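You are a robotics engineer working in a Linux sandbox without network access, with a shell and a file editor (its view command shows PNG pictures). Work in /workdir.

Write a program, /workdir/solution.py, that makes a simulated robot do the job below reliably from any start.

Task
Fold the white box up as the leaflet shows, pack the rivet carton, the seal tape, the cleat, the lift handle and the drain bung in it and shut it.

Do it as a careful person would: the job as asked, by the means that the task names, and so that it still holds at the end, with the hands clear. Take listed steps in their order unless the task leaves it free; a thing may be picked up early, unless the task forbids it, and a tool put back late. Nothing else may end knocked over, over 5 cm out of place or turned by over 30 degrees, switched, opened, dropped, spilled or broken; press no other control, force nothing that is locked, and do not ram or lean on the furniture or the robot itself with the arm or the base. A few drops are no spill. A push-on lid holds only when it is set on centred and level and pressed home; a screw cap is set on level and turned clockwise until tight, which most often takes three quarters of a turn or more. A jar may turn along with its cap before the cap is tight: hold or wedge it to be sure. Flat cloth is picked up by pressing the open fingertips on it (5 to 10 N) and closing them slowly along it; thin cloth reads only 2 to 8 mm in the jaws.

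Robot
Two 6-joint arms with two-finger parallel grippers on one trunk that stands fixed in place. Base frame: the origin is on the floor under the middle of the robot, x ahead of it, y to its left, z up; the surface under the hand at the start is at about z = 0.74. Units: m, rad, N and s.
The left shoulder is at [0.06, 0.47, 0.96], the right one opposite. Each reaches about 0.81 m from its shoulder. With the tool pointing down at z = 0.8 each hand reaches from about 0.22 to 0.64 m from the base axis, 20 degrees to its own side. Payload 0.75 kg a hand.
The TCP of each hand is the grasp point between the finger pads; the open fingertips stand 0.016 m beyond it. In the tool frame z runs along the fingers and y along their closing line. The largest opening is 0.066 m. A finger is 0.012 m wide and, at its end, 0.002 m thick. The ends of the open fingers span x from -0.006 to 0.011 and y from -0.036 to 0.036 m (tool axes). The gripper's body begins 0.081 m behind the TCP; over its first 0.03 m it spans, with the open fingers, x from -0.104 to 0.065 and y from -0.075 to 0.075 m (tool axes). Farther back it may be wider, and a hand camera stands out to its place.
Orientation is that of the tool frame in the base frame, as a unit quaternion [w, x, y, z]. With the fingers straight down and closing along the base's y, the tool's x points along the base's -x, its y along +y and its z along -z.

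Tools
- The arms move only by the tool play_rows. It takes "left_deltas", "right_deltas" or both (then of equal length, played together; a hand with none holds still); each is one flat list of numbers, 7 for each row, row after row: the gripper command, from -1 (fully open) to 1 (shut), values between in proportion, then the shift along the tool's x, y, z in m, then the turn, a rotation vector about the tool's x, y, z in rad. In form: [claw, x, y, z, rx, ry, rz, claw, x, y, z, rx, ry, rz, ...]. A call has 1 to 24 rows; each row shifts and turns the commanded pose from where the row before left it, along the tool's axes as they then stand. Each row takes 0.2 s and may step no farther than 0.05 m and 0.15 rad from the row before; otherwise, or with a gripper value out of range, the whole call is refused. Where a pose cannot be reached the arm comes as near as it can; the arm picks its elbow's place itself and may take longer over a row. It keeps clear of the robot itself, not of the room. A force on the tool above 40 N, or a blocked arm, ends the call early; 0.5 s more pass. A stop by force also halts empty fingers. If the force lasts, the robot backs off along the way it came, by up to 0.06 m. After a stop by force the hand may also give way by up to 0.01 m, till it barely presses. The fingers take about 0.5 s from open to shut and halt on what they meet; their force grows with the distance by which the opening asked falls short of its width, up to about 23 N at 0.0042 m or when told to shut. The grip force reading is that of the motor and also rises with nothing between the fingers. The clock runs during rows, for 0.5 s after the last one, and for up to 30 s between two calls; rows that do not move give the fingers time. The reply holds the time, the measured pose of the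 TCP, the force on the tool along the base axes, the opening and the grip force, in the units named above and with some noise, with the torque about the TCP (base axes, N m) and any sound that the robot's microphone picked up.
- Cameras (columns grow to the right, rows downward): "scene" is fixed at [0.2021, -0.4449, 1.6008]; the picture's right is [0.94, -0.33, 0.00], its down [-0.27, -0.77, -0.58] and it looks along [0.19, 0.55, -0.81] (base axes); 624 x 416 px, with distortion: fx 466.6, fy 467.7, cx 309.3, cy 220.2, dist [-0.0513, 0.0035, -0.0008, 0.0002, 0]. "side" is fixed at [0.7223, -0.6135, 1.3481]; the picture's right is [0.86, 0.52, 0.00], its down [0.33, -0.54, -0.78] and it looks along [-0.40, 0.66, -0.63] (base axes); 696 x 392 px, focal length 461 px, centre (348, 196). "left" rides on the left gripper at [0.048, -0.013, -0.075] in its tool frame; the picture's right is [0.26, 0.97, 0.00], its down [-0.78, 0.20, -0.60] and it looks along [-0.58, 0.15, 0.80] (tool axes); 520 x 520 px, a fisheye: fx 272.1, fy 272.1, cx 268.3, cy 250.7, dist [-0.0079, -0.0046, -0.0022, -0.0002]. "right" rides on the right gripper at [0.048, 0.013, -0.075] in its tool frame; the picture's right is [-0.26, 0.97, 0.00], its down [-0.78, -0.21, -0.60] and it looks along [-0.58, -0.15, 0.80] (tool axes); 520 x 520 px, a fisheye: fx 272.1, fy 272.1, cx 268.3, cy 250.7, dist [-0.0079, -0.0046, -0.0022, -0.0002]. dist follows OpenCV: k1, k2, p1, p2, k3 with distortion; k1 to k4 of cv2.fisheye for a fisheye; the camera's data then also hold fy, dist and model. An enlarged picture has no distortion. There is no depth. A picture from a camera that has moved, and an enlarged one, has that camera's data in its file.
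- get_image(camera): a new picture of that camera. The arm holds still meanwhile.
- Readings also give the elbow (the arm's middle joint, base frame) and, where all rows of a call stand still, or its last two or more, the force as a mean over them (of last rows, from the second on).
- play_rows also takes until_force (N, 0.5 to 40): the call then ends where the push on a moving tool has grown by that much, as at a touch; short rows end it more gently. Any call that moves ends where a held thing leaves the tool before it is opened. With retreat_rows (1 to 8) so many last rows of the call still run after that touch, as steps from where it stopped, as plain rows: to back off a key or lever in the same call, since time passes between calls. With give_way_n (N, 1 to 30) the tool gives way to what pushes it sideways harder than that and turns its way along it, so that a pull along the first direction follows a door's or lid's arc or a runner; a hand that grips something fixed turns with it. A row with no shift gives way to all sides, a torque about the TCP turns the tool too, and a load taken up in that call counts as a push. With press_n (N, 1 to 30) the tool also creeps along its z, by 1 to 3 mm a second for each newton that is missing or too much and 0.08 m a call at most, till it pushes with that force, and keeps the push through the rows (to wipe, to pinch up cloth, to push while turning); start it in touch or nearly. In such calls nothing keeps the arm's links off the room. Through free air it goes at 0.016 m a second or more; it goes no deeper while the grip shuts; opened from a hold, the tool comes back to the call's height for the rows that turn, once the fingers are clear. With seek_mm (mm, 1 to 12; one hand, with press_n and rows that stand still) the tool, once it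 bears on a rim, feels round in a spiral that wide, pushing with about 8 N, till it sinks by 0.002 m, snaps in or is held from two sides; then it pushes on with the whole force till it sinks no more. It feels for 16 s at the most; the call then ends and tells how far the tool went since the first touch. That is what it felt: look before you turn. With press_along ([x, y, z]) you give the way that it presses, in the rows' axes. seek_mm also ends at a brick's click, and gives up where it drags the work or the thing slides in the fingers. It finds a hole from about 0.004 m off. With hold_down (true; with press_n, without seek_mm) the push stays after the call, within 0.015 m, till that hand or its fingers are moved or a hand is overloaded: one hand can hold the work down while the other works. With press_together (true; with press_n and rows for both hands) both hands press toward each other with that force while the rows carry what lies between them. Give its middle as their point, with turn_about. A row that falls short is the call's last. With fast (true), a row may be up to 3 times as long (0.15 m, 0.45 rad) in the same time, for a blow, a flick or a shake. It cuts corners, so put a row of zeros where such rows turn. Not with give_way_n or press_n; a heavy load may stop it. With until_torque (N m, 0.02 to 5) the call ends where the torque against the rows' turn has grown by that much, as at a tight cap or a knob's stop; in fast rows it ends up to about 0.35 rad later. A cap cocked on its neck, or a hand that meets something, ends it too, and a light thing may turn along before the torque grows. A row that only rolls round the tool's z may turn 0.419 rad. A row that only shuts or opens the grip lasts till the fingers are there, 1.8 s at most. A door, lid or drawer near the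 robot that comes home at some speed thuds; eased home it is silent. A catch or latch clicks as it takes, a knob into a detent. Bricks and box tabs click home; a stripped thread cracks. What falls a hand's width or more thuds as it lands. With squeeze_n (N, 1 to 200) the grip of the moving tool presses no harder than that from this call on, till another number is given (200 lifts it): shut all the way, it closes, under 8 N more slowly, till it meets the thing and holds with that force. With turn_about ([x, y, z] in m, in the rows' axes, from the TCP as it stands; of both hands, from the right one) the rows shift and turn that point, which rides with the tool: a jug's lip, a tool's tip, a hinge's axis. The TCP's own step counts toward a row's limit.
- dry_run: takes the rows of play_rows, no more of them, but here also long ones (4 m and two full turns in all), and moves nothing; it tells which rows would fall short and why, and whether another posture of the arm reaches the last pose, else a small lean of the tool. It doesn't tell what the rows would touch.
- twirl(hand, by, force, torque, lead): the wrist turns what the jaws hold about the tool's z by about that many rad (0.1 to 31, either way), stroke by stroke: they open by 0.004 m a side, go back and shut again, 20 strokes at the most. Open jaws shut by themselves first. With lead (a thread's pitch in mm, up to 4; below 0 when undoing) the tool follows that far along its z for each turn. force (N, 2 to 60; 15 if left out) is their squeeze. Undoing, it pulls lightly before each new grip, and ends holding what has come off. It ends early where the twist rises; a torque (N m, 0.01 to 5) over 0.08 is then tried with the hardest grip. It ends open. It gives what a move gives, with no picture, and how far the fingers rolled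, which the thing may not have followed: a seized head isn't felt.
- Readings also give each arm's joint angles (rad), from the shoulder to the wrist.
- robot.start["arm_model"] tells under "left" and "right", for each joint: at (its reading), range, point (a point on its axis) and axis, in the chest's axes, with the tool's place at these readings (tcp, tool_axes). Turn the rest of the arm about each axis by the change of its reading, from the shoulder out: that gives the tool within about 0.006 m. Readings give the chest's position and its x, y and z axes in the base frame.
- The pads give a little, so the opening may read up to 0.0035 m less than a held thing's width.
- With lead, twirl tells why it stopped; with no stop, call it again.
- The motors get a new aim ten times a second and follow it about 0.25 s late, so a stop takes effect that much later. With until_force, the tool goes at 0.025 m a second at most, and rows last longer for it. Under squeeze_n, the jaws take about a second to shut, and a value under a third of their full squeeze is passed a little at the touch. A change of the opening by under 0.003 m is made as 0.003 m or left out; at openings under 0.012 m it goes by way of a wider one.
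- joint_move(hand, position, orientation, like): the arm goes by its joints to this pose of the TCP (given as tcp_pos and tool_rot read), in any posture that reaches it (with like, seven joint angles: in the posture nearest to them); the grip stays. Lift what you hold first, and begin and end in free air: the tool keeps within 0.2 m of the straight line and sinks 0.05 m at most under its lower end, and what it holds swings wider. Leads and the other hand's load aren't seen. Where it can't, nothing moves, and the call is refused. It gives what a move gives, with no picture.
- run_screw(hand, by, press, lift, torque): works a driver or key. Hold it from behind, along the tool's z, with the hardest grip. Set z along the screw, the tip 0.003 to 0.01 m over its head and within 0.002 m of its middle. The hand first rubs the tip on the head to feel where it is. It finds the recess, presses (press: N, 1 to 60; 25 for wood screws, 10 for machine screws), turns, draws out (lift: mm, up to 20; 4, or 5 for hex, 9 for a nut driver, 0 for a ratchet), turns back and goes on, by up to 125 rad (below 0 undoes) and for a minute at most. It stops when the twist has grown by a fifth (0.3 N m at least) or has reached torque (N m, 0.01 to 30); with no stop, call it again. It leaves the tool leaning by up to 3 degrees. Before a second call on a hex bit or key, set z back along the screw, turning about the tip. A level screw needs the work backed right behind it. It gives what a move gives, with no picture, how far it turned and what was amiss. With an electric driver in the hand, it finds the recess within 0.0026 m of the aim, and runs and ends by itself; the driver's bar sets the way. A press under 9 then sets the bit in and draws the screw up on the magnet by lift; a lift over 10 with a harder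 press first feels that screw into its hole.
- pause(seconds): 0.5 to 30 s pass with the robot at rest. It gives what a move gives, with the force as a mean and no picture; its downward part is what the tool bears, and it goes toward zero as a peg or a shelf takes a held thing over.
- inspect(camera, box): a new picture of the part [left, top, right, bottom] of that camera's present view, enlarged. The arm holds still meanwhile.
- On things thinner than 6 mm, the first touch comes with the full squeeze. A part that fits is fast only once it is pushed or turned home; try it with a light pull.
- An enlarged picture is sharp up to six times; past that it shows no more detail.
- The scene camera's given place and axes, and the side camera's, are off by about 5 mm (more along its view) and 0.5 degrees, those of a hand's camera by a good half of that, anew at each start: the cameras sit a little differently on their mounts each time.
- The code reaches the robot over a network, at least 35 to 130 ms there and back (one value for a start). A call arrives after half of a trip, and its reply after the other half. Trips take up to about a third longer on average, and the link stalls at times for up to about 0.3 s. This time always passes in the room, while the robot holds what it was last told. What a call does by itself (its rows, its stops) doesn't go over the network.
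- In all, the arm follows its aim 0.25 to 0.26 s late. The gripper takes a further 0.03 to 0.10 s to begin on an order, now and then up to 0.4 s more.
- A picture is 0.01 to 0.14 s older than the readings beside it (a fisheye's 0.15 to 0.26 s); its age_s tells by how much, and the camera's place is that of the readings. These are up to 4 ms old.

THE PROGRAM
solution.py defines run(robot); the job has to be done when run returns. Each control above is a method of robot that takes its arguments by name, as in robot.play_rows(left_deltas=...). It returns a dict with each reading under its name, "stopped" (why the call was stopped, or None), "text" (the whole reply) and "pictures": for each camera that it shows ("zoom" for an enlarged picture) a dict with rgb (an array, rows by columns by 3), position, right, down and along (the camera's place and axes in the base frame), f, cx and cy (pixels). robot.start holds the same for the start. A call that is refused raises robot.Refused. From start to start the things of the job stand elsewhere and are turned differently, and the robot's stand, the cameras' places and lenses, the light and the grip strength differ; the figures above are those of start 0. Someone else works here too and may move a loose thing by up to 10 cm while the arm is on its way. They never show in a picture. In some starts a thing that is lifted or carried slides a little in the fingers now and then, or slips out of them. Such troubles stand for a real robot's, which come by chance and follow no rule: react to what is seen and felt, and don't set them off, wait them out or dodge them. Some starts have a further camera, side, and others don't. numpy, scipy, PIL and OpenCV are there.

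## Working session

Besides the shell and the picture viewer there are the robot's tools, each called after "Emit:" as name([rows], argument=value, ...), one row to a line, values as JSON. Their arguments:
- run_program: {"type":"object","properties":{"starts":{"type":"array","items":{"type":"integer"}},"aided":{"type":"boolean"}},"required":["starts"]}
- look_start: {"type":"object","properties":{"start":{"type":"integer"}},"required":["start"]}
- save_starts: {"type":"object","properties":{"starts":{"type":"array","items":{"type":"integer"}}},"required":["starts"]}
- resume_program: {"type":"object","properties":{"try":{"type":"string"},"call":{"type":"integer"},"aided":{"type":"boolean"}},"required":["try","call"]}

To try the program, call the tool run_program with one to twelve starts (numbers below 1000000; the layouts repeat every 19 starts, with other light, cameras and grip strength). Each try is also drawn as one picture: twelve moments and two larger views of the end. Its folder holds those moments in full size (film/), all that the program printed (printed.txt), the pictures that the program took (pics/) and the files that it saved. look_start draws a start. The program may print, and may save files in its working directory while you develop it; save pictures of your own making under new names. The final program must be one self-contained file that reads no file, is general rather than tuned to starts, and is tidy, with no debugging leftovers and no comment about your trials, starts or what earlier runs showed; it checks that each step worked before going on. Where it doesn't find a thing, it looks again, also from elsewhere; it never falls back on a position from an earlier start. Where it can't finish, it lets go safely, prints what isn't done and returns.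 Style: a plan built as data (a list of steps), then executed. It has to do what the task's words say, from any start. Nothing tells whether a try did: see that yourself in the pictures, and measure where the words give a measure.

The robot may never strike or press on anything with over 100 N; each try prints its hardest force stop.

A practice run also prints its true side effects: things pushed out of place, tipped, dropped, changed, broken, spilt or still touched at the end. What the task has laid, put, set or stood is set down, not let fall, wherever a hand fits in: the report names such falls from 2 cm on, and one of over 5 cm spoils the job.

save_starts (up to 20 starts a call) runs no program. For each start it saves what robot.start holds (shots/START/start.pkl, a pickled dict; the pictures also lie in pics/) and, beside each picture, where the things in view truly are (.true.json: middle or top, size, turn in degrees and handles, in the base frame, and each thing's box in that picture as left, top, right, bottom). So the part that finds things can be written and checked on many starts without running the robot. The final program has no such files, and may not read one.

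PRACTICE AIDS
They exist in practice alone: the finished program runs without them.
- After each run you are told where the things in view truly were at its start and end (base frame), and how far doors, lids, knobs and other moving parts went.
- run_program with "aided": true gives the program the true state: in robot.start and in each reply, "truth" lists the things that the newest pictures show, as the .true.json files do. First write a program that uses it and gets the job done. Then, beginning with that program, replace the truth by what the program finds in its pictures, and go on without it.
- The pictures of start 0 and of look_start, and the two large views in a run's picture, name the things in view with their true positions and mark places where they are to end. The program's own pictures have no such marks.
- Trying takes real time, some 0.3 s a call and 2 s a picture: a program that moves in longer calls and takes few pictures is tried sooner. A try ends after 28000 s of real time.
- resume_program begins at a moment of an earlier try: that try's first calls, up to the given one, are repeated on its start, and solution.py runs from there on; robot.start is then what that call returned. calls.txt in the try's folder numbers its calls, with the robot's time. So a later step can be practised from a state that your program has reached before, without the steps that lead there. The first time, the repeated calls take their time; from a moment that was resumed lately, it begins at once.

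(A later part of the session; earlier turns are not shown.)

View /workdir/pics/a.png

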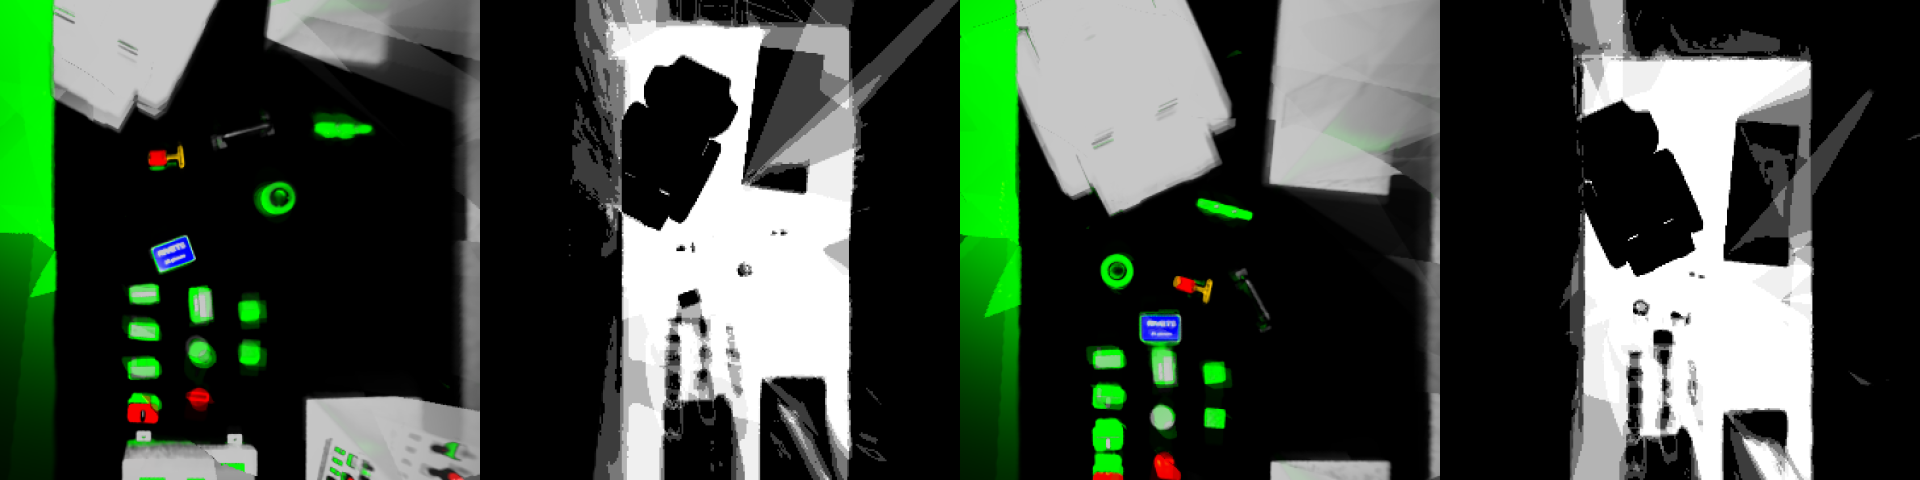

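```bash
cd /workdir && wc -l dev/*.py && cat dev/parts.txt && cat dev/base.py
```

```text
   184 dev/base.py
    90 dev/body.py
    24 dev/body0.py
    27 dev/cal0.py
   107 dev/devtools.py
    18 dev/dry.py
    20 dev/e1.py
     5 dev/e10.py
    27 dev/e11.py
    12 dev/e12.py
    12 dev/e13.py
     4 dev/e14.py
    25 dev/e15.py
    25 dev/e15_works.py
    12 dev/e16.py
    20 dev/e2.py
    13 dev/e3.py
    16 dev/e4.py
    22 dev/e5.py
    16 dev/e6.py
    36 dev/e7.py
    30 dev/e8.py
    20 dev/e9.py
    24 dev/ed.py
    16 dev/fing0.py
    46 dev/fing1.py
    57 dev/flatfit.py
    13 dev/geo0.py
   311 dev/job.py
    18 dev/kin0.py
    14 dev/load.py
     6 dev/mk.py
    14 dev/mont.py
   163 dev/moves.py
    21 dev/off.py
    21 dev/rect0.py
   209 dev/rig.py
    12 dev/sag0.py
    32 dev/sag1.py
    16 dev/sag2.py
    13 dev/sag3.py
    35 dev/simple.py
    18 dev/t_top.py
    23 dev/t_vis.py
    73 dev/things.py
     8 dev/tscan.py
   397 dev/vision.py
    24 dev/vt.py
  2349 total
base vision body things rig moves job
import functools
import itertools
import re

import numpy as np
import cv2
from scipy.spatial.transform import Rotation as Rot
from scipy.optimize import least_squares
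from scipy.spatial.distance import cdist
from scipy import ndimage

HANDS = ("left", "right")
SIDE = {"left": 1.0, "right": -1.0}
OTHER = {"left": "right", "right": "left"}


def unit(v):
    v = np.asarray(v, float)
    return v / np.linalg.norm(v)


def rotm(v):
    return cv2.Rodrigues(np.asarray(v, float))[0]


def rotv(m):
    return Rot.from_matrix(m).as_rotvec()


def rx(a):
    c, s = np.cos(a), np.sin(a)
    return np.array([[1, 0, 0], [0, c, -s], [0, s, c]])


def ry(a):
    c, s = np.cos(a), np.sin(a)
    return np.array([[c, 0, s], [0, 1, 0], [-s, 0, c]])


def rz(a):
    c, s = np.cos(a), np.sin(a)
    return np.array([[c, -s, 0], [s, c, 0], [0, 0, 1]])


def pose(p, r):
    t = np.eye(4)
    t[:3, :3], t[:3, 3] = r, p
    return t


def inv(t):
    return pose(-t[:3, :3].T @ t[:3, 3], t[:3, :3].T)


def read_pose(reply, hand):
    w, x, y, z = reply[hand + "_tool_rot"]
    return pose(reply[hand + "_tcp_pos"], Rot.from_quat([x, y, z, w]).as_matrix())


def read_joints(reply, hand):
    return np.delete(np.array(reply[hand + "_joint angles"], float), 2)


DOWN = np.diag([-1.0, 1.0, -1.0])
UPPER, FORE, HAND = np.array([0.05955, 0.0, 0.3]), 0.3, 0.1998
LIMITS = np.array([[-3.05, 3.05], [-1.81, 1.22], [0.035, 3.10], [-3.05, 3.05], [-1.83, 2.199], [-3.05, 3.05]])


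def shoulder(hand):
    return np.array([0.06, 0.47 * SIDE[hand], 0.96])


def chain(hand, q):
    """Tool pose, and a point on each joint's axis with that axis."""
    s = -SIDE[hand]
    r1 = rz(s * q[0])
    r2 = r1 @ ry(q[1])
    r3 = r2 @ ry(q[2])
    r4 = r3 @ rz(s * q[3])
    r5 = r4 @ ry(q[4])
    p0 = shoulder(hand)
    elbow = p0 + r2 @ UPPER
    wrist = elbow + FORE * r3[:, 2]
    points = np.array([p0, p0, elbow, wrist, wrist, wrist])
    axes = np.array([[0, 0, s], r1[:, 1], r1[:, 1], s * r3[:, 2], r4[:, 1], s * r5[:, 2]])
    return pose(wrist + HAND * r5[:, 2], r5 @ rz(s * q[5])), points, axes


def fk(hand, q):
    return chain(hand, q)[0]


def jacobian(hand, q):
    t, points, axes = chain(hand, q)
    return np.vstack([np.cross(axes, t[:3, 3] - points).T, axes.T])


def ik(hand, t):
    """Joint angles (elbow up, wrist bent forward) for a tool pose; stretched out when it is too far."""
    s = -SIDE[hand]
    w = t[:3, 3] - HAND * t[:3, 2] - shoulder(hand)
    head, d, a = np.arctan2(w[1], w[0]), np.linalg.norm(w), np.linalg.norm(UPPER)
    d = min(d, a + FORE - 1e-4)
    skew = np.arctan2(UPPER[0], UPPER[2])
    q2 = np.arctan2(np.hypot(w[0], w[1]), w[2]) - np.arccos((a * a + d * d - FORE ** 2) / (2 * a * d)) - skew
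    q3 = np.pi - np.arccos((a * a + FORE ** 2 - d * d) / (2 * a * FORE)) + skew
    m = (rz(head) @ ry(q2 + q3)).T @ t[:3, :3]
    return np.array([s * head, q2, q3, s * np.arctan2(m[1, 2], m[0, 2]), np.arccos(np.clip(m[2, 2], -1, 1)),
                     s * np.arctan2(m[2, 1], -m[2, 0])])


class Camera:
    """A picture with its lens and its place."""

    def __init__(self, pic):
        self.rgb = np.asarray(pic["rgb"])
        self.f = np.array([pic["f"], pic.get("fy", pic["f"])], float)
        self.c = np.array([pic["cx"], pic["cy"]], float)
        self.model, self.dist = pic.get("model"), pic.get("dist")
        u, _, vt = np.linalg.svd(np.column_stack([pic["right"], pic["down"], pic["along"]]))
        self.t = pose(pic["position"], u @ vt)

    def lens(self, p):
        """Pixels of points given in the camera's axes."""
        if self.model == "fisheye":
            r = np.maximum(np.hypot(p[..., 0], p[..., 1]), 1e-9)
            th, k = np.arctan2(r, p[..., 2]), self.dist
            t2 = np.minimum(th, 1.6) ** 2
            xy = p[..., :2] * (th * (1 + t2 * (k[0] + t2 * (k[1] + t2 * (k[2] + t2 * k[3])))) / r)[..., None]
        else:
            xy = p[..., :2] / np.maximum(p[..., 2:], 1e-4)
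            if self.dist is not None:
                k1, k2, p1, p2, k3 = self.dist
                x, y = np.clip(xy[..., 0], -1.5, 1.5), np.clip(xy[..., 1], -1.5, 1.5)
                r2 = x * x + y * y
                g = 1 + r2 * (k1 + r2 * (k2 + r2 * k3))
                xy = np.stack([x * g + 2 * p1 * x * y + p2 * (r2 + 2 * x * x),
                               y * g + p1 * (r2 + 2 * y * y) + 2 * p2 * x * y], -1)
        return xy * self.f + self.c - 0.5

    def project(self, p):
        return self.lens((np.asarray(p, float) - self.t[:3, 3]) @ self.t[:3, :3])

    def rays(self, px):
        xy = (np.asarray(px, float).reshape(-1, 2) + 0.5 - self.c) / self.f
        if self.model == "fisheye":
            rd, k = np.maximum(np.hypot(*xy.T), 1e-9), self.dist
            th = rd.copy()
            for _ in range(8):
                t2 = th * th
                th = rd / (1 + t2 * (k[0] + t2 * (k[1] + t2 * (k[2] + t2 * k[3]))))
            d = np.column_stack([xy * (np.sin(th) / rd)[:, None], np.cos(th)])
        else:
            if self.dist is not None:
                xy = cv2.undistortPoints(xy[:, None], np.eye(3), np.asarray(self.dist, float))[:, 0]
            d = np.column_stack([xy, np.ones(len(xy))])
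        return (d / np.linalg.norm(d, axis=1)[:, None]) @ self.t[:3, :3].T

    def on_plane(self, px, z):
        d = self.rays(px)
        return self.t[:3, 3] + d * ((z - self.t[2, 3]) / d[:, 2])[:, None]


def sample(img, px, border=0.0):
    px = np.clip(np.asarray(px, np.float32), -50, 5000)
    flat = px.reshape(-1, px.shape[-2], 2)
    out = cv2.remap(img, flat[..., 0], flat[..., 1], cv2.INTER_LINEAR, borderValue=border)
    return out.reshape(px.shape[:-1] + img.shape[2:])


def find_steps(img, u, n, reach, hidden=None):
    """Where the picture darkens most along the normals n from the pixels u: offset and depth."""
    s = np.arange(-reach - 1.5, reach + 1.6, 0.5)
    px = u[:, None] + n[:, None] * s[None, :, None]
    profile = sample(img, px)
    fall = profile[:, :-4] - profile[:, 4:]
    if hidden is not None:
        fall = fall * (sample(hidden, px, 1.0)[:, 2:-2] < 0.01)
    s = s[2:-2]
    k = 1 + np.argmax((fall * (1 - 0.4 * (s / (reach + 1)) ** 2))[:, 1:-1], axis=1)
    i = np.arange(len(k))
    a, b, c = fall[i, k - 1], fall[i, k], fall[i, k + 1]
    depth = np.where((b >= a) & (b >= c), b, 0)
    return s[k] + 0.25 * np.clip((a - c) / np.minimum(a - 2 * b + c, -1e-6), -2, 2), depth
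```

```bash
cd /workdir && cat dev/vision.py
```

```text
# ---------------------------------------------------------------- the box and how it is seen
TABLE, BOARD = 0.74, 0.003
UP = np.array([0.0, 0.0, 1.0])


def box_panels():
    """Each panel: parent, a point of its crease, the way out from it, outline (mm), cut edges."""
    def both(half):
        return half + [(-u, v) for u, v in half[::-1]]

    tabs = [(99.2, -132.5), (95.8, -179.7), (73.5, -179.7), (71.5, -182.7), (40.5, -182.7), (38.5, -179.7)]
    out = {
        "base": (None, (0, 0), (1, 0), both([(101.5, -76.5), (101.5, 76.5)]), []),
        "front": ("base", (0, -76.5), (0, -1), both([(103, -76.5), (103, -125.6)]), [0, 2]),
        "top": ("front", (0, -125.6), (0, -1), both([(99.2, -125.6), (99.2, -132.5)]), [0, 2]),
        "inner": ("top", (0, -132.5), (0, -1), both(tabs), range(11)),
        "back": ("base", (0, 76.5), (0, 1), both([(101.8, 76.5), (101.8, 125.6)]), [0, 2]),
        "lid": ("back", (0, 125.6), (0, 1), both([(96.5, 125.6), (96.5, 268.5)]), []),
        "flap": ("lid", (0, 268.5), (0, 1), both([(92.7, 268.5), (81, 310)]), [0, 1, 2]),
    }
    for s, name in ((-1, "near"), (1, "far")):
        def at(points):
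            return [(s * u, v) for u, v in points]
        out[name] = ("base", (s * 101.5, 0), (s, 0), at([(101.5, -74), (151, -74), (151, 74), (101.5, 74)]), [1])
        out[name + " front ear"] = (name, (s * 127, -73), (0, -1), at(
            [(105.2, -73), (105.2, -133.5), (139, -133.5), (149.2, -113.5), (149.2, -73)]), range(4))
        out[name + " back ear"] = (name, (s * 127, 73), (0, 1), at(
            [(105, 73), (105, 129.6), (139, 129.6), (149.2, 109.6), (149.2, 73)]), range(4))
        out[name + " wing"] = ("lid", (s * 96.5, 197), (s, 0), at(
            [(96.5, 132), (104.5, 133.5), (113.5, 138.5), (122, 148.5), (130, 160), (138.5, 177), (138.5, 246.5),
             (96.5, 263)]), range(7))
    return out


PANELS = box_panels()
NAMES = list(PANELS)
INDEX = {name: k for k, name in enumerate(NAMES)}
OUTLINES = [np.array(PANELS[name][3], float) / 1000 for name in NAMES]


def cut_edges(step=0.004):
    """Points along the cut edges of the flat blank: panel, place, outward normal."""
    rows = []
    slots = [np.array([(37.7, -72.7), (37.7, -68), (74.5, -68), (74.5, -72.7)]) * [s, 1] / 1000 for s in (-1, 1)]
    shapes = [(k, OUTLINES[k], PANELS[name][4], 1) for k, name in enumerate(NAMES)]
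    for k, poly, cuts, out in shapes + [(0, slot, [1, 3], -1) for slot in slots]:
        nxt = np.roll(poly, -1, 0)
        turn = out * np.sign(np.sum(poly[:, 0] * nxt[:, 1] - poly[:, 1] * nxt[:, 0]))
        for e in cuts:
            d = nxt[e] - poly[e]
            count = int(np.linalg.norm(d) / step)
            rows += [[k, *(poly[e] + d * (j + 0.5) / count), 0, *(turn * unit([d[1], -d[0]])), 0] for j in range(count)]
    rows = np.array(rows)
    return rows[:, 0].astype(int), rows[:, 1:4], rows[:, 4:7]


def carried_by():
    """[i, k] tells whether the crease of panel k moves panel i."""
    m = np.eye(len(NAMES), dtype=bool)
    for k, name in enumerate(NAMES[1:], 1):
        m[k] |= m[INDEX[PANELS[name][0]]]
    return m


EDGE_PANEL, EDGE_AT, EDGE_OUT = cut_edges()
CARRIED = carried_by()


def in_polygon(p, poly):
    a, b = poly[None], np.roll(poly, -1, 0)[None]
    x, y = p[:, :1], p[:, 1:2]
    span = b[..., 1] - a[..., 1]
    cross = a[..., 0] + (y - a[..., 1]) * (b[..., 0] - a[..., 0]) / np.where(span == 0, 1e-12, span)
    return (((a[..., 1] > y) != (b[..., 1] > y)) & (x < cross)).sum(1) % 2 == 1


class Box:
    """The place of the box's floor (under its middle) and the angle of every crease."""

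    def __init__(self, x, y, yaw):
        self.t = pose([x, y, TABLE], rz(yaw))
        self.angles = np.zeros(len(NAMES))

    def copy(self, angles=()):
        other = Box(0, 0, 0)
        other.t, other.angles = self.t.copy(), self.angles.copy()
        for name in angles:
            other[name] = angles[name]
        return other

    @property
    def yaw(self):
        return np.arctan2(self.t[1, 0], self.t[0, 0])

    def __getitem__(self, name):
        return np.degrees(self.angles[INDEX[name]])

    def __setitem__(self, name, degrees):
        self.angles[INDEX[name]] = np.radians(degrees)

    def frames(self):
        """For each panel: its transform from the flat blank, a point of its crease, the crease's axis."""
        ts, points, axes = [self.t @ pose(UP * BOARD / 2, np.eye(3))], [self.t[:3, 3]], [UP]
        for k, name in enumerate(NAMES[1:], 1):
            parent, at, out = PANELS[name][:3]
            p, a, t = np.array([*at, 0]) / 1000, np.array([out[1], -out[0], 0.0]), ts[INDEX[parent]]
            r = rotm(a * self.angles[k])
            ts.append(t @ pose(p - r @ p, r))
            points.append(t[:3, :3] @ p + t[:3, 3])
            axes.append(t[:3, :3] @ a)
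        return np.array(ts), np.array(points), np.array(axes)

    def seen_edges(self, eye, pick=slice(None)):
        """The rims of the faces turned to the eye: points, outward normals, tangents, whether in sight."""
        ts = self.frames()[0]
        panel = EDGE_PANEL[pick]
        r, o = ts[panel, :3, :3], ts[panel, :3, 3]
        p = np.einsum("nij,nj->ni", r, EDGE_AT[pick]) + o
        out, face = np.einsum("nij,nj->ni", r, EDGE_OUT[pick]), r[:, :, 2]
        slant = ((eye - p) * face).sum(1) / np.linalg.norm(eye - p, axis=1)
        p = p + face * (np.sign(slant) * BOARD / 2)[:, None]
        free = np.abs(slant) > 0.1
        for k, t in enumerate(ts):
            a, e = (p - t[:3, 3]) @ t[:3, :3], (eye - t[:3, 3]) @ t[:3, :3]
            i = np.flatnonzero((a[:, 2] * e[2] < 0) & (panel != k) & free)
            if len(i):
                hit = a[i] + (e - a[i]) * (a[i, 2] / (a[i, 2] - e[2]))[:, None]
                free[i[in_polygon(hit, OUTLINES[k])]] = False
        return p, out, np.cross(face, out), free


class View(Camera):
    """A picture made ready for finding the rims of white board."""

    def __init__(self, pic, name, q=None):
        super().__init__(pic)
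        self.name, self.q, self.given = name, q, self.t.copy()
        rgb = cv2.GaussianBlur(self.rgb.astype(np.float32), (0, 0), 0.8)
        self.white = np.percentile(rgb[..., 0], 95)
        self.blue = rgb[..., 2] / self.white
        smooth = cv2.GaussianBlur(rgb, (0, 0), 1.2)
        self.pale = (smooth[..., 2] + 1) / (smooth[..., 0] + 1)
        self.dark = smooth[..., 0] < 0.45 * self.white
        bulk = cv2.morphologyEx((self.dark & (self.pale > 0.7)).astype(np.uint8), cv2.MORPH_OPEN, np.ones((7, 7)))
        self.hidden = cv2.dilate(bulk, np.ones((9, 9))).astype(np.float32)

    def to_rim(self):
        """For each of twelve directions: how far each pixel is from a step that way from white to brown."""
        gx, gy = (cv2.Sobel(-self.pale, cv2.CV_32F, k, 1 - k) for k in (1, 0))
        steps = (cv2.Canny(np.int16(gx * 1000), np.int16(gy * 1000), 110, 220, L2gradient=True) > 0) & (self.hidden == 0)
        way = np.arctan2(gy, gx)
        return np.array([cv2.distanceTransform(np.uint8(~(steps & (np.cos(way - k * np.pi / 6) > 0.9))), cv2.DIST_L2, 3)
                         for k in range(12)])

    def support(self, p, n, slack):
        """How well (0 to 1) rim points with pixel normals n lie on such steps, when they may be off by slack (m)."""
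        u = np.round(self.project(p)).astype(int)
        inside = np.clip(u, 0, np.array(self.pale.shape[::-1]) - 1)
        way = np.round(np.arctan2(n[:, 1], n[:, 0]) * 6 / np.pi).astype(int) % 12
        reach = 1.5 + slack * self.f[0] / np.linalg.norm(p - self.t[:3, 3], axis=-1)
        return np.maximum(1 - self.to_rim[way, inside[..., 1], inside[..., 0]] / reach, 0) * (u == inside).all(-1)

    def rims(self, box, pick=slice(None)):
        """The box's rims in the picture: points, pixels, outward pixel normals, whether in sight."""
        p, out, along, free = box.seen_edges(self.t[:3, 3], pick)
        u = self.project(p)
        t = self.project(p + 1e-4 * along) - u
        n = np.column_stack([t[:, 1], -t[:, 0]]) / np.maximum(np.linalg.norm(t, axis=1), 1e-9)[:, None]
        n *= np.sign(((self.project(p + 1e-4 * out) - u) * n).sum(1))[:, None]
        free &= ((p - self.t[:3, 3]) @ self.t[:3, 2] > 0.02) & (sample(self.hidden, u, 1.0) < 0.01)
        return p, u, n, free


def nudged(t, x):
    return pose(t[:3, 3] + x[:3], rotm(x[3:]) @ t[:3, :3])


def difference(a, b):
    return np.r_[a[:3, 3] - b[:3, 3], rotv(a[:3, :3] @ b[:3, :3].T)]


def refine(box, views, reaches, place, creases, slack):
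    """Fit the box's place, its creases and the cameras to the rims seen; the last three are how far each may be off."""
    n = 6 + len(NAMES)
    sigma = np.maximum(np.r_[place, creases, np.tile(slack, len(views))], 1e-7)
    x, first, cams = np.zeros(len(sigma)), box.copy(), [v.t.copy() for v in views]
    for reach in reaches:
        _, points, axes = box.frames()
        found = []
        for j, v in enumerate(views):
            p, u, nrm, free = v.rims(box)
            v.sought, v.matched = free, np.zeros(len(p), bool)
            if not free.any():
                continue
            i = np.flatnonzero(free)
            off, depth = find_steps(v.blue, u[i], nrm[i], reach, v.hidden)
            i, off = i[depth > 0.06], off[depth > 0.06]
            v.matched[i] = np.abs(off) < 1.3
            p, u, nrm = p[i], u[i], nrm[i]
            g = np.column_stack([((v.project(p + 1e-5 * e) - u) * nrm).sum(1) / 1e-5 for e in np.eye(3)])
            jac = np.zeros((len(i), len(x)))
            jac[:, :3], jac[:, 3:6] = g, np.cross(p - box.t[:3, 3], g)
            jac[:, 6:n] = (np.cross(axes[None], p[:, None] - points[None]) * g[:, None]).sum(2) * CARRIED[EDGE_PANEL[i]]
            jac[:, n + 6 * j:n + 6 * j + 6] = -np.hstack([g, np.cross(p - v.t[:3, 3], g)])
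            found.append((jac * sigma, off, np.hypot(0.7, 0.0007 * np.linalg.norm(g, axis=1))))
        if not found:
            return np.zeros((len(x), len(x)))
        jac, off, noise = (np.concatenate(a) for a in zip(*found))
        dx = np.zeros(len(x))
        for scale in (0.7, 0.4, 0.25, 0.25):
            w = noise ** -2.0 / (1 + ((off - jac @ dx) / (scale * reach + 0.3)) ** 2) ** 2
            info = jac.T * w @ jac
            dx = np.linalg.solve(info + np.eye(len(x)), jac.T * w @ off - x / sigma)
        x += dx * sigma
        box.t, box.angles = nudged(first.t, x[:6]), first.angles + x[6:n]
        for j, v in enumerate(views):
            v.t = nudged(cams[j], x[n + 6 * j:n + 6 * j + 6])
    return info / np.outer(sigma, sigma)


def seek_place(box, views, shift, turn, pick=slice(None)):
    """Move the box on the table, by up to shift and turn, to where its rims are best seen."""
    cell = max(shift / 14, 0.003)
    offsets = table_grid((0, 0), round(shift / cell) * cell, cell, 0).reshape(-1, 1, 3)
    rims, centre, best = [v.rims(box, pick) for v in views], box.t[:3, 3], (-1, None)
    for a in np.linspace(-turn, turn, 1 + 2 * int(turn * 0.15 / cell + 0.5)):
        score = sum(v.support((p[free][::2] - centre) @ rz(a).T + centre + offsets, n[free][::2], 1.5 * cell).sum(1)
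                    for v, (p, _, n, free) in zip(views, rims))
        score = (score + 1) * (1 - 0.1 * (offsets[:, 0] ** 2).sum(1) / shift ** 2 - 0.1 * (a / turn) ** 2)
        best = max(best, (score.max(), np.r_[offsets[score.argmax(), 0], 0, 0, a]), key=lambda pair: pair[0])
    box.t = nudged(box.t, best[1])


def seek_crease(box, views, name, low, high):
    """Set a crease to the angle at which the rims that it carries are best seen."""
    pick, prior = np.flatnonzero(CARRIED[EDGE_PANEL, INDEX[name]]), box[name]

    def score(angle):
        rims = [v.rims(box.copy({name: angle}), pick) for v in views]
        seen = sum(v.support(p[free], n[free], 0.003).sum() for v, (p, _, n, free) in zip(views, rims))
        return seen - 2 * abs(angle - prior) / (high - low)

    box[name] = max(np.arange(low, high + 1, 2.0), key=score)


def table_grid(centre, half, cell, z):
    s = np.arange(-half, half + cell / 2, cell)
    x, y = np.meshgrid(centre[0] + s, centre[1] + s)
    return np.stack([x, y, np.full_like(x, z)], -1)


def find_blank(views, centre, half, yaws, cell=0.005):
    """The place at which the flat blank best explains the pale patch on the table, and how well."""
    grid = table_grid(centre, half + 0.35, cell, TABLE + BOARD)
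    votes = 0
    for v in views:
        px = v.project(grid)
        ahead = (grid - v.t[:3, 3]) @ v.t[:3, 2] > 0.03
        lit = (sample((~v.dark).astype(np.float32), px) > 0.99) & ahead
        if lit.sum() > 200:
            pale = sample(v.pale, px)
            wood, board = np.percentile(pale[lit], [8, 92])
            votes = votes + lit * np.clip((pale - (wood + board) / 2) / 0.06, -1, 1)
    votes = np.clip(votes + np.zeros(grid.shape[:2]), -1, 1).astype(np.float32)
    k, best = int(round(0.35 / cell)), (-1, None)
    for yaw in yaws:
        mask = np.zeros((2 * k + 1, 2 * k + 1), np.uint8)
        for poly in OUTLINES:
            cv2.fillPoly(mask, [np.round((poly @ rz(yaw)[:2, :2].T / cell + k) * 16).astype(np.int32)], 1, shift=4)
        disc = cv2.getStructuringElement(cv2.MORPH_ELLIPSE, (9, 9))
        wide, core = cv2.dilate(mask, disc).astype(np.float32), cv2.erode(mask, disc).astype(np.float32)
        shape = 2 * mask - wide - 0.8 * core
        _, score, _, (i, j) = cv2.minMaxLoc(cv2.matchTemplate(votes, shape / np.abs(shape).sum(), cv2.TM_CCORR))
        if score > best[0]:
            best = score, Box(*grid[j + k, i + k, :2], yaw)
    return best


def sight_blank(view, box):
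    """Where a camera stands relative to the flat blank, and how sharply that is known; None if it is not seen well."""
    _, rough = find_blank([view], box.t[:2, 3], 0.05, box.yaw + np.radians(np.arange(-8, 9, 2)))
    still = np.zeros(len(NAMES))
    info = refine(rough, [view], (14, 10, 8, 6, 4, 3, 2, 2), np.zeros(6), still, [0.02] * 3 + [0.06] * 3)[-6:, -6:]
    if view.matched.sum() < 130 or view.matched.sum() < 0.6 * view.sought.sum():
        return None
    cov = np.linalg.inv(info + np.eye(6)) + np.diag([0.0003] * 3 + [0.0012] * 3) ** 2
    return inv(rough.t) @ view.t, np.linalg.cholesky(np.linalg.inv(cov)).T


def finger_outline():
    """Points and tangents along the outline of the open fingers as the hand's camera sees them (tool frame)."""
    a, da = np.array([7.67, 36.0, 15.46]), np.array([0.213, 0.402, -1])
    b, db = np.array([-1.75, 33.0, 15.56]), np.array([-0.351, 0.095, -1])
    end = np.array([9.42, 0, -0.1])
    rows = [(a + t * da, da) for t in range(2, 30, 2)] + [(b + t * db, -db) for t in range(2, 60, 3)]
    rows = np.array(rows + [(b + t * end, unit(end)) for t in np.linspace(0.2, 0.8, 6)])
    return np.vstack([rows[:, 0], rows[:, 0] * [1, -1, 1]]) / 1000, np.vstack([rows[:, 1], rows[:, 1] * [-1, 1, -1]])


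def find_mount(views, nominal):
    """The camera's place on the hand, from the outline of the open fingers in its pictures."""
    cam, (p, along) = views[0], finger_outline()
    img = cv2.GaussianBlur(np.log(np.mean([v.rgb.mean(2) for v in views], 0).astype(np.float32) + 20), (0, 0), 0.8)

    def pixels(x, points):
        t = nudged(nominal, x)
        return cam.lens((points - t[:3, 3]) @ t[:3, :3])

    def outline(x):
        u = pixels(x, p)
        t = pixels(x, p + 1e-4 * along) - u
        return u, np.column_stack([-t[:, 1], t[:, 0]]) / np.linalg.norm(t, axis=1)[:, None]

    def contrast(x):
        u, n = outline(x)
        return (sample(img, u - 3 * n) - sample(img, u + 3 * n)).sum()

    steps = np.arange(-0.009, 0.0091, 0.001)
    x = max((np.r_[nominal[:3, :3] @ [a, b, c], 0, 0, 0] for a in steps for b in steps for c in (-0.003, 0, 0.003)),
            key=contrast)
    sigma = np.array([0.0025] * 3 + [0.0045] * 3)
    for reach in (6, 4, 3, 2, 2):
        u, n = outline(x)
        off, depth = find_steps(img, u, n, reach)
        w = (depth > 0.1) / (1 + (4 * off / reach) ** 2) / 0.3 ** 2
        jac = np.column_stack([((pixels(x + 1e-5 * e, p) - u) * n).sum(1) / 1e-5 for e in np.eye(6)])
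        x = x + np.linalg.solve(jac.T * w @ jac + np.diag(sigma ** -2), jac.T * w @ off - x / sigma ** 2)
    return nudged(nominal, x)


class Calibration:
    """How the arms and the cameras truly stand, from sightings of the flat blank."""
    ARM = np.array([0.006] * 3 + [0.04] * 3 + [0.005] * 3 + [0.006] * 3 + [0.0004] * 3 + [0.003] * 3)
    FIXED = np.array([0.006] * 3 + [0.008] * 3)

    def __init__(self, start):
        self.mount = {h: inv(read_pose(start, h)) @ Camera(start["pictures"][h]).t for h in HANDS}
        self.x = {name: np.zeros(18 if name in HANDS else 6) for name in start["pictures"]}
        self.sightings, self.places = [], []

    def footing(self, hand):
        x, pivot = self.x[hand], np.array([0.3, 0.15 * SIDE[hand], 0.85])
        r = rotm(x[9:12])
        return pose(x[6:9] + pivot - r @ pivot, r)

    def tool(self, hand, q):
        return self.footing(hand) @ fk(hand, q + self.x[hand][:6])

    def joints(self, hand, tool):
        return ik(hand, inv(self.footing(hand)) @ tool) - self.x[hand][:6]

    def camera(self, name, q, given):
        if name in HANDS:
            return self.tool(name, q) @ pose(self.x[name][12:15], rotm(self.x[name][15:])) @ self.mount[name]
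        return nudged(given, self.x[name])

    def add(self, views, box):
        """Take in pictures of the flat blank lying near box; returns its place and the cameras that saw it."""
        used = []
        for v in views:
            v.t = self.camera(v.name, v.q, v.given)
            seen = sight_blank(v, box)
            if seen:
                self.sightings.append((v.name, v.q, v.given, len(self.places), *seen))
                used.append(v.name)
        if not used:
            return box, used
        self.places.append([*box.t[:2, 3], box.yaw])
        sigma = np.concatenate([self.ARM if name in HANDS else self.FIXED for name in self.x])
        cuts = np.cumsum([len(x) for x in self.x.values()])

        def misfit(y):
            *parts, places = np.split(y, cuts)
            self.x, self.places = dict(zip(self.x, parts)), places.reshape(-1, 3).tolist()
            boxes = [Box(*p).t for p in self.places]
            return np.concatenate([root @ difference(boxes[k] @ rel, self.camera(name, q, given))
                                   for name, q, given, k, rel, root in self.sightings] + [y[:len(sigma)] / sigma])

        y = np.concatenate(list(self.x.values()) + self.places)
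        misfit(least_squares(misfit, y, loss="soft_l1", f_scale=2, x_scale=0.01, max_nfev=25, ftol=1e-4).x)
        return Box(*self.places[-1]), used


def locate(box, views, shift, loose):
    """Fit the box to pictures; it may be off by shift (m), and the creases in loose anywhere in their ranges."""
    firm = np.flatnonzero(~CARRIED[EDGE_PANEL][:, [INDEX[name] for name in loose]].any(1))
    seek_place(box, views, shift, min(7 * shift, 0.6), firm)
    if shift > 0.04:
        seek_place(box, views, 0.02, 0.14, firm)
    for name, (low, high) in loose.items():
        seek_crease(box, views, name, low, high)
    creases = np.radians([0] + [5 if name in loose else 2.5 for name in NAMES[1:]])
    refine(box, views, (7, 5, 4, 3, 2, 2), [0.004, 0.004, 0, 0, 0, 0.025], creases, [0.0005] * 3 + [0.002] * 3)
    return sum(v.matched.astype(int) for v in views), sum(v.sought.astype(int) for v in views)
```

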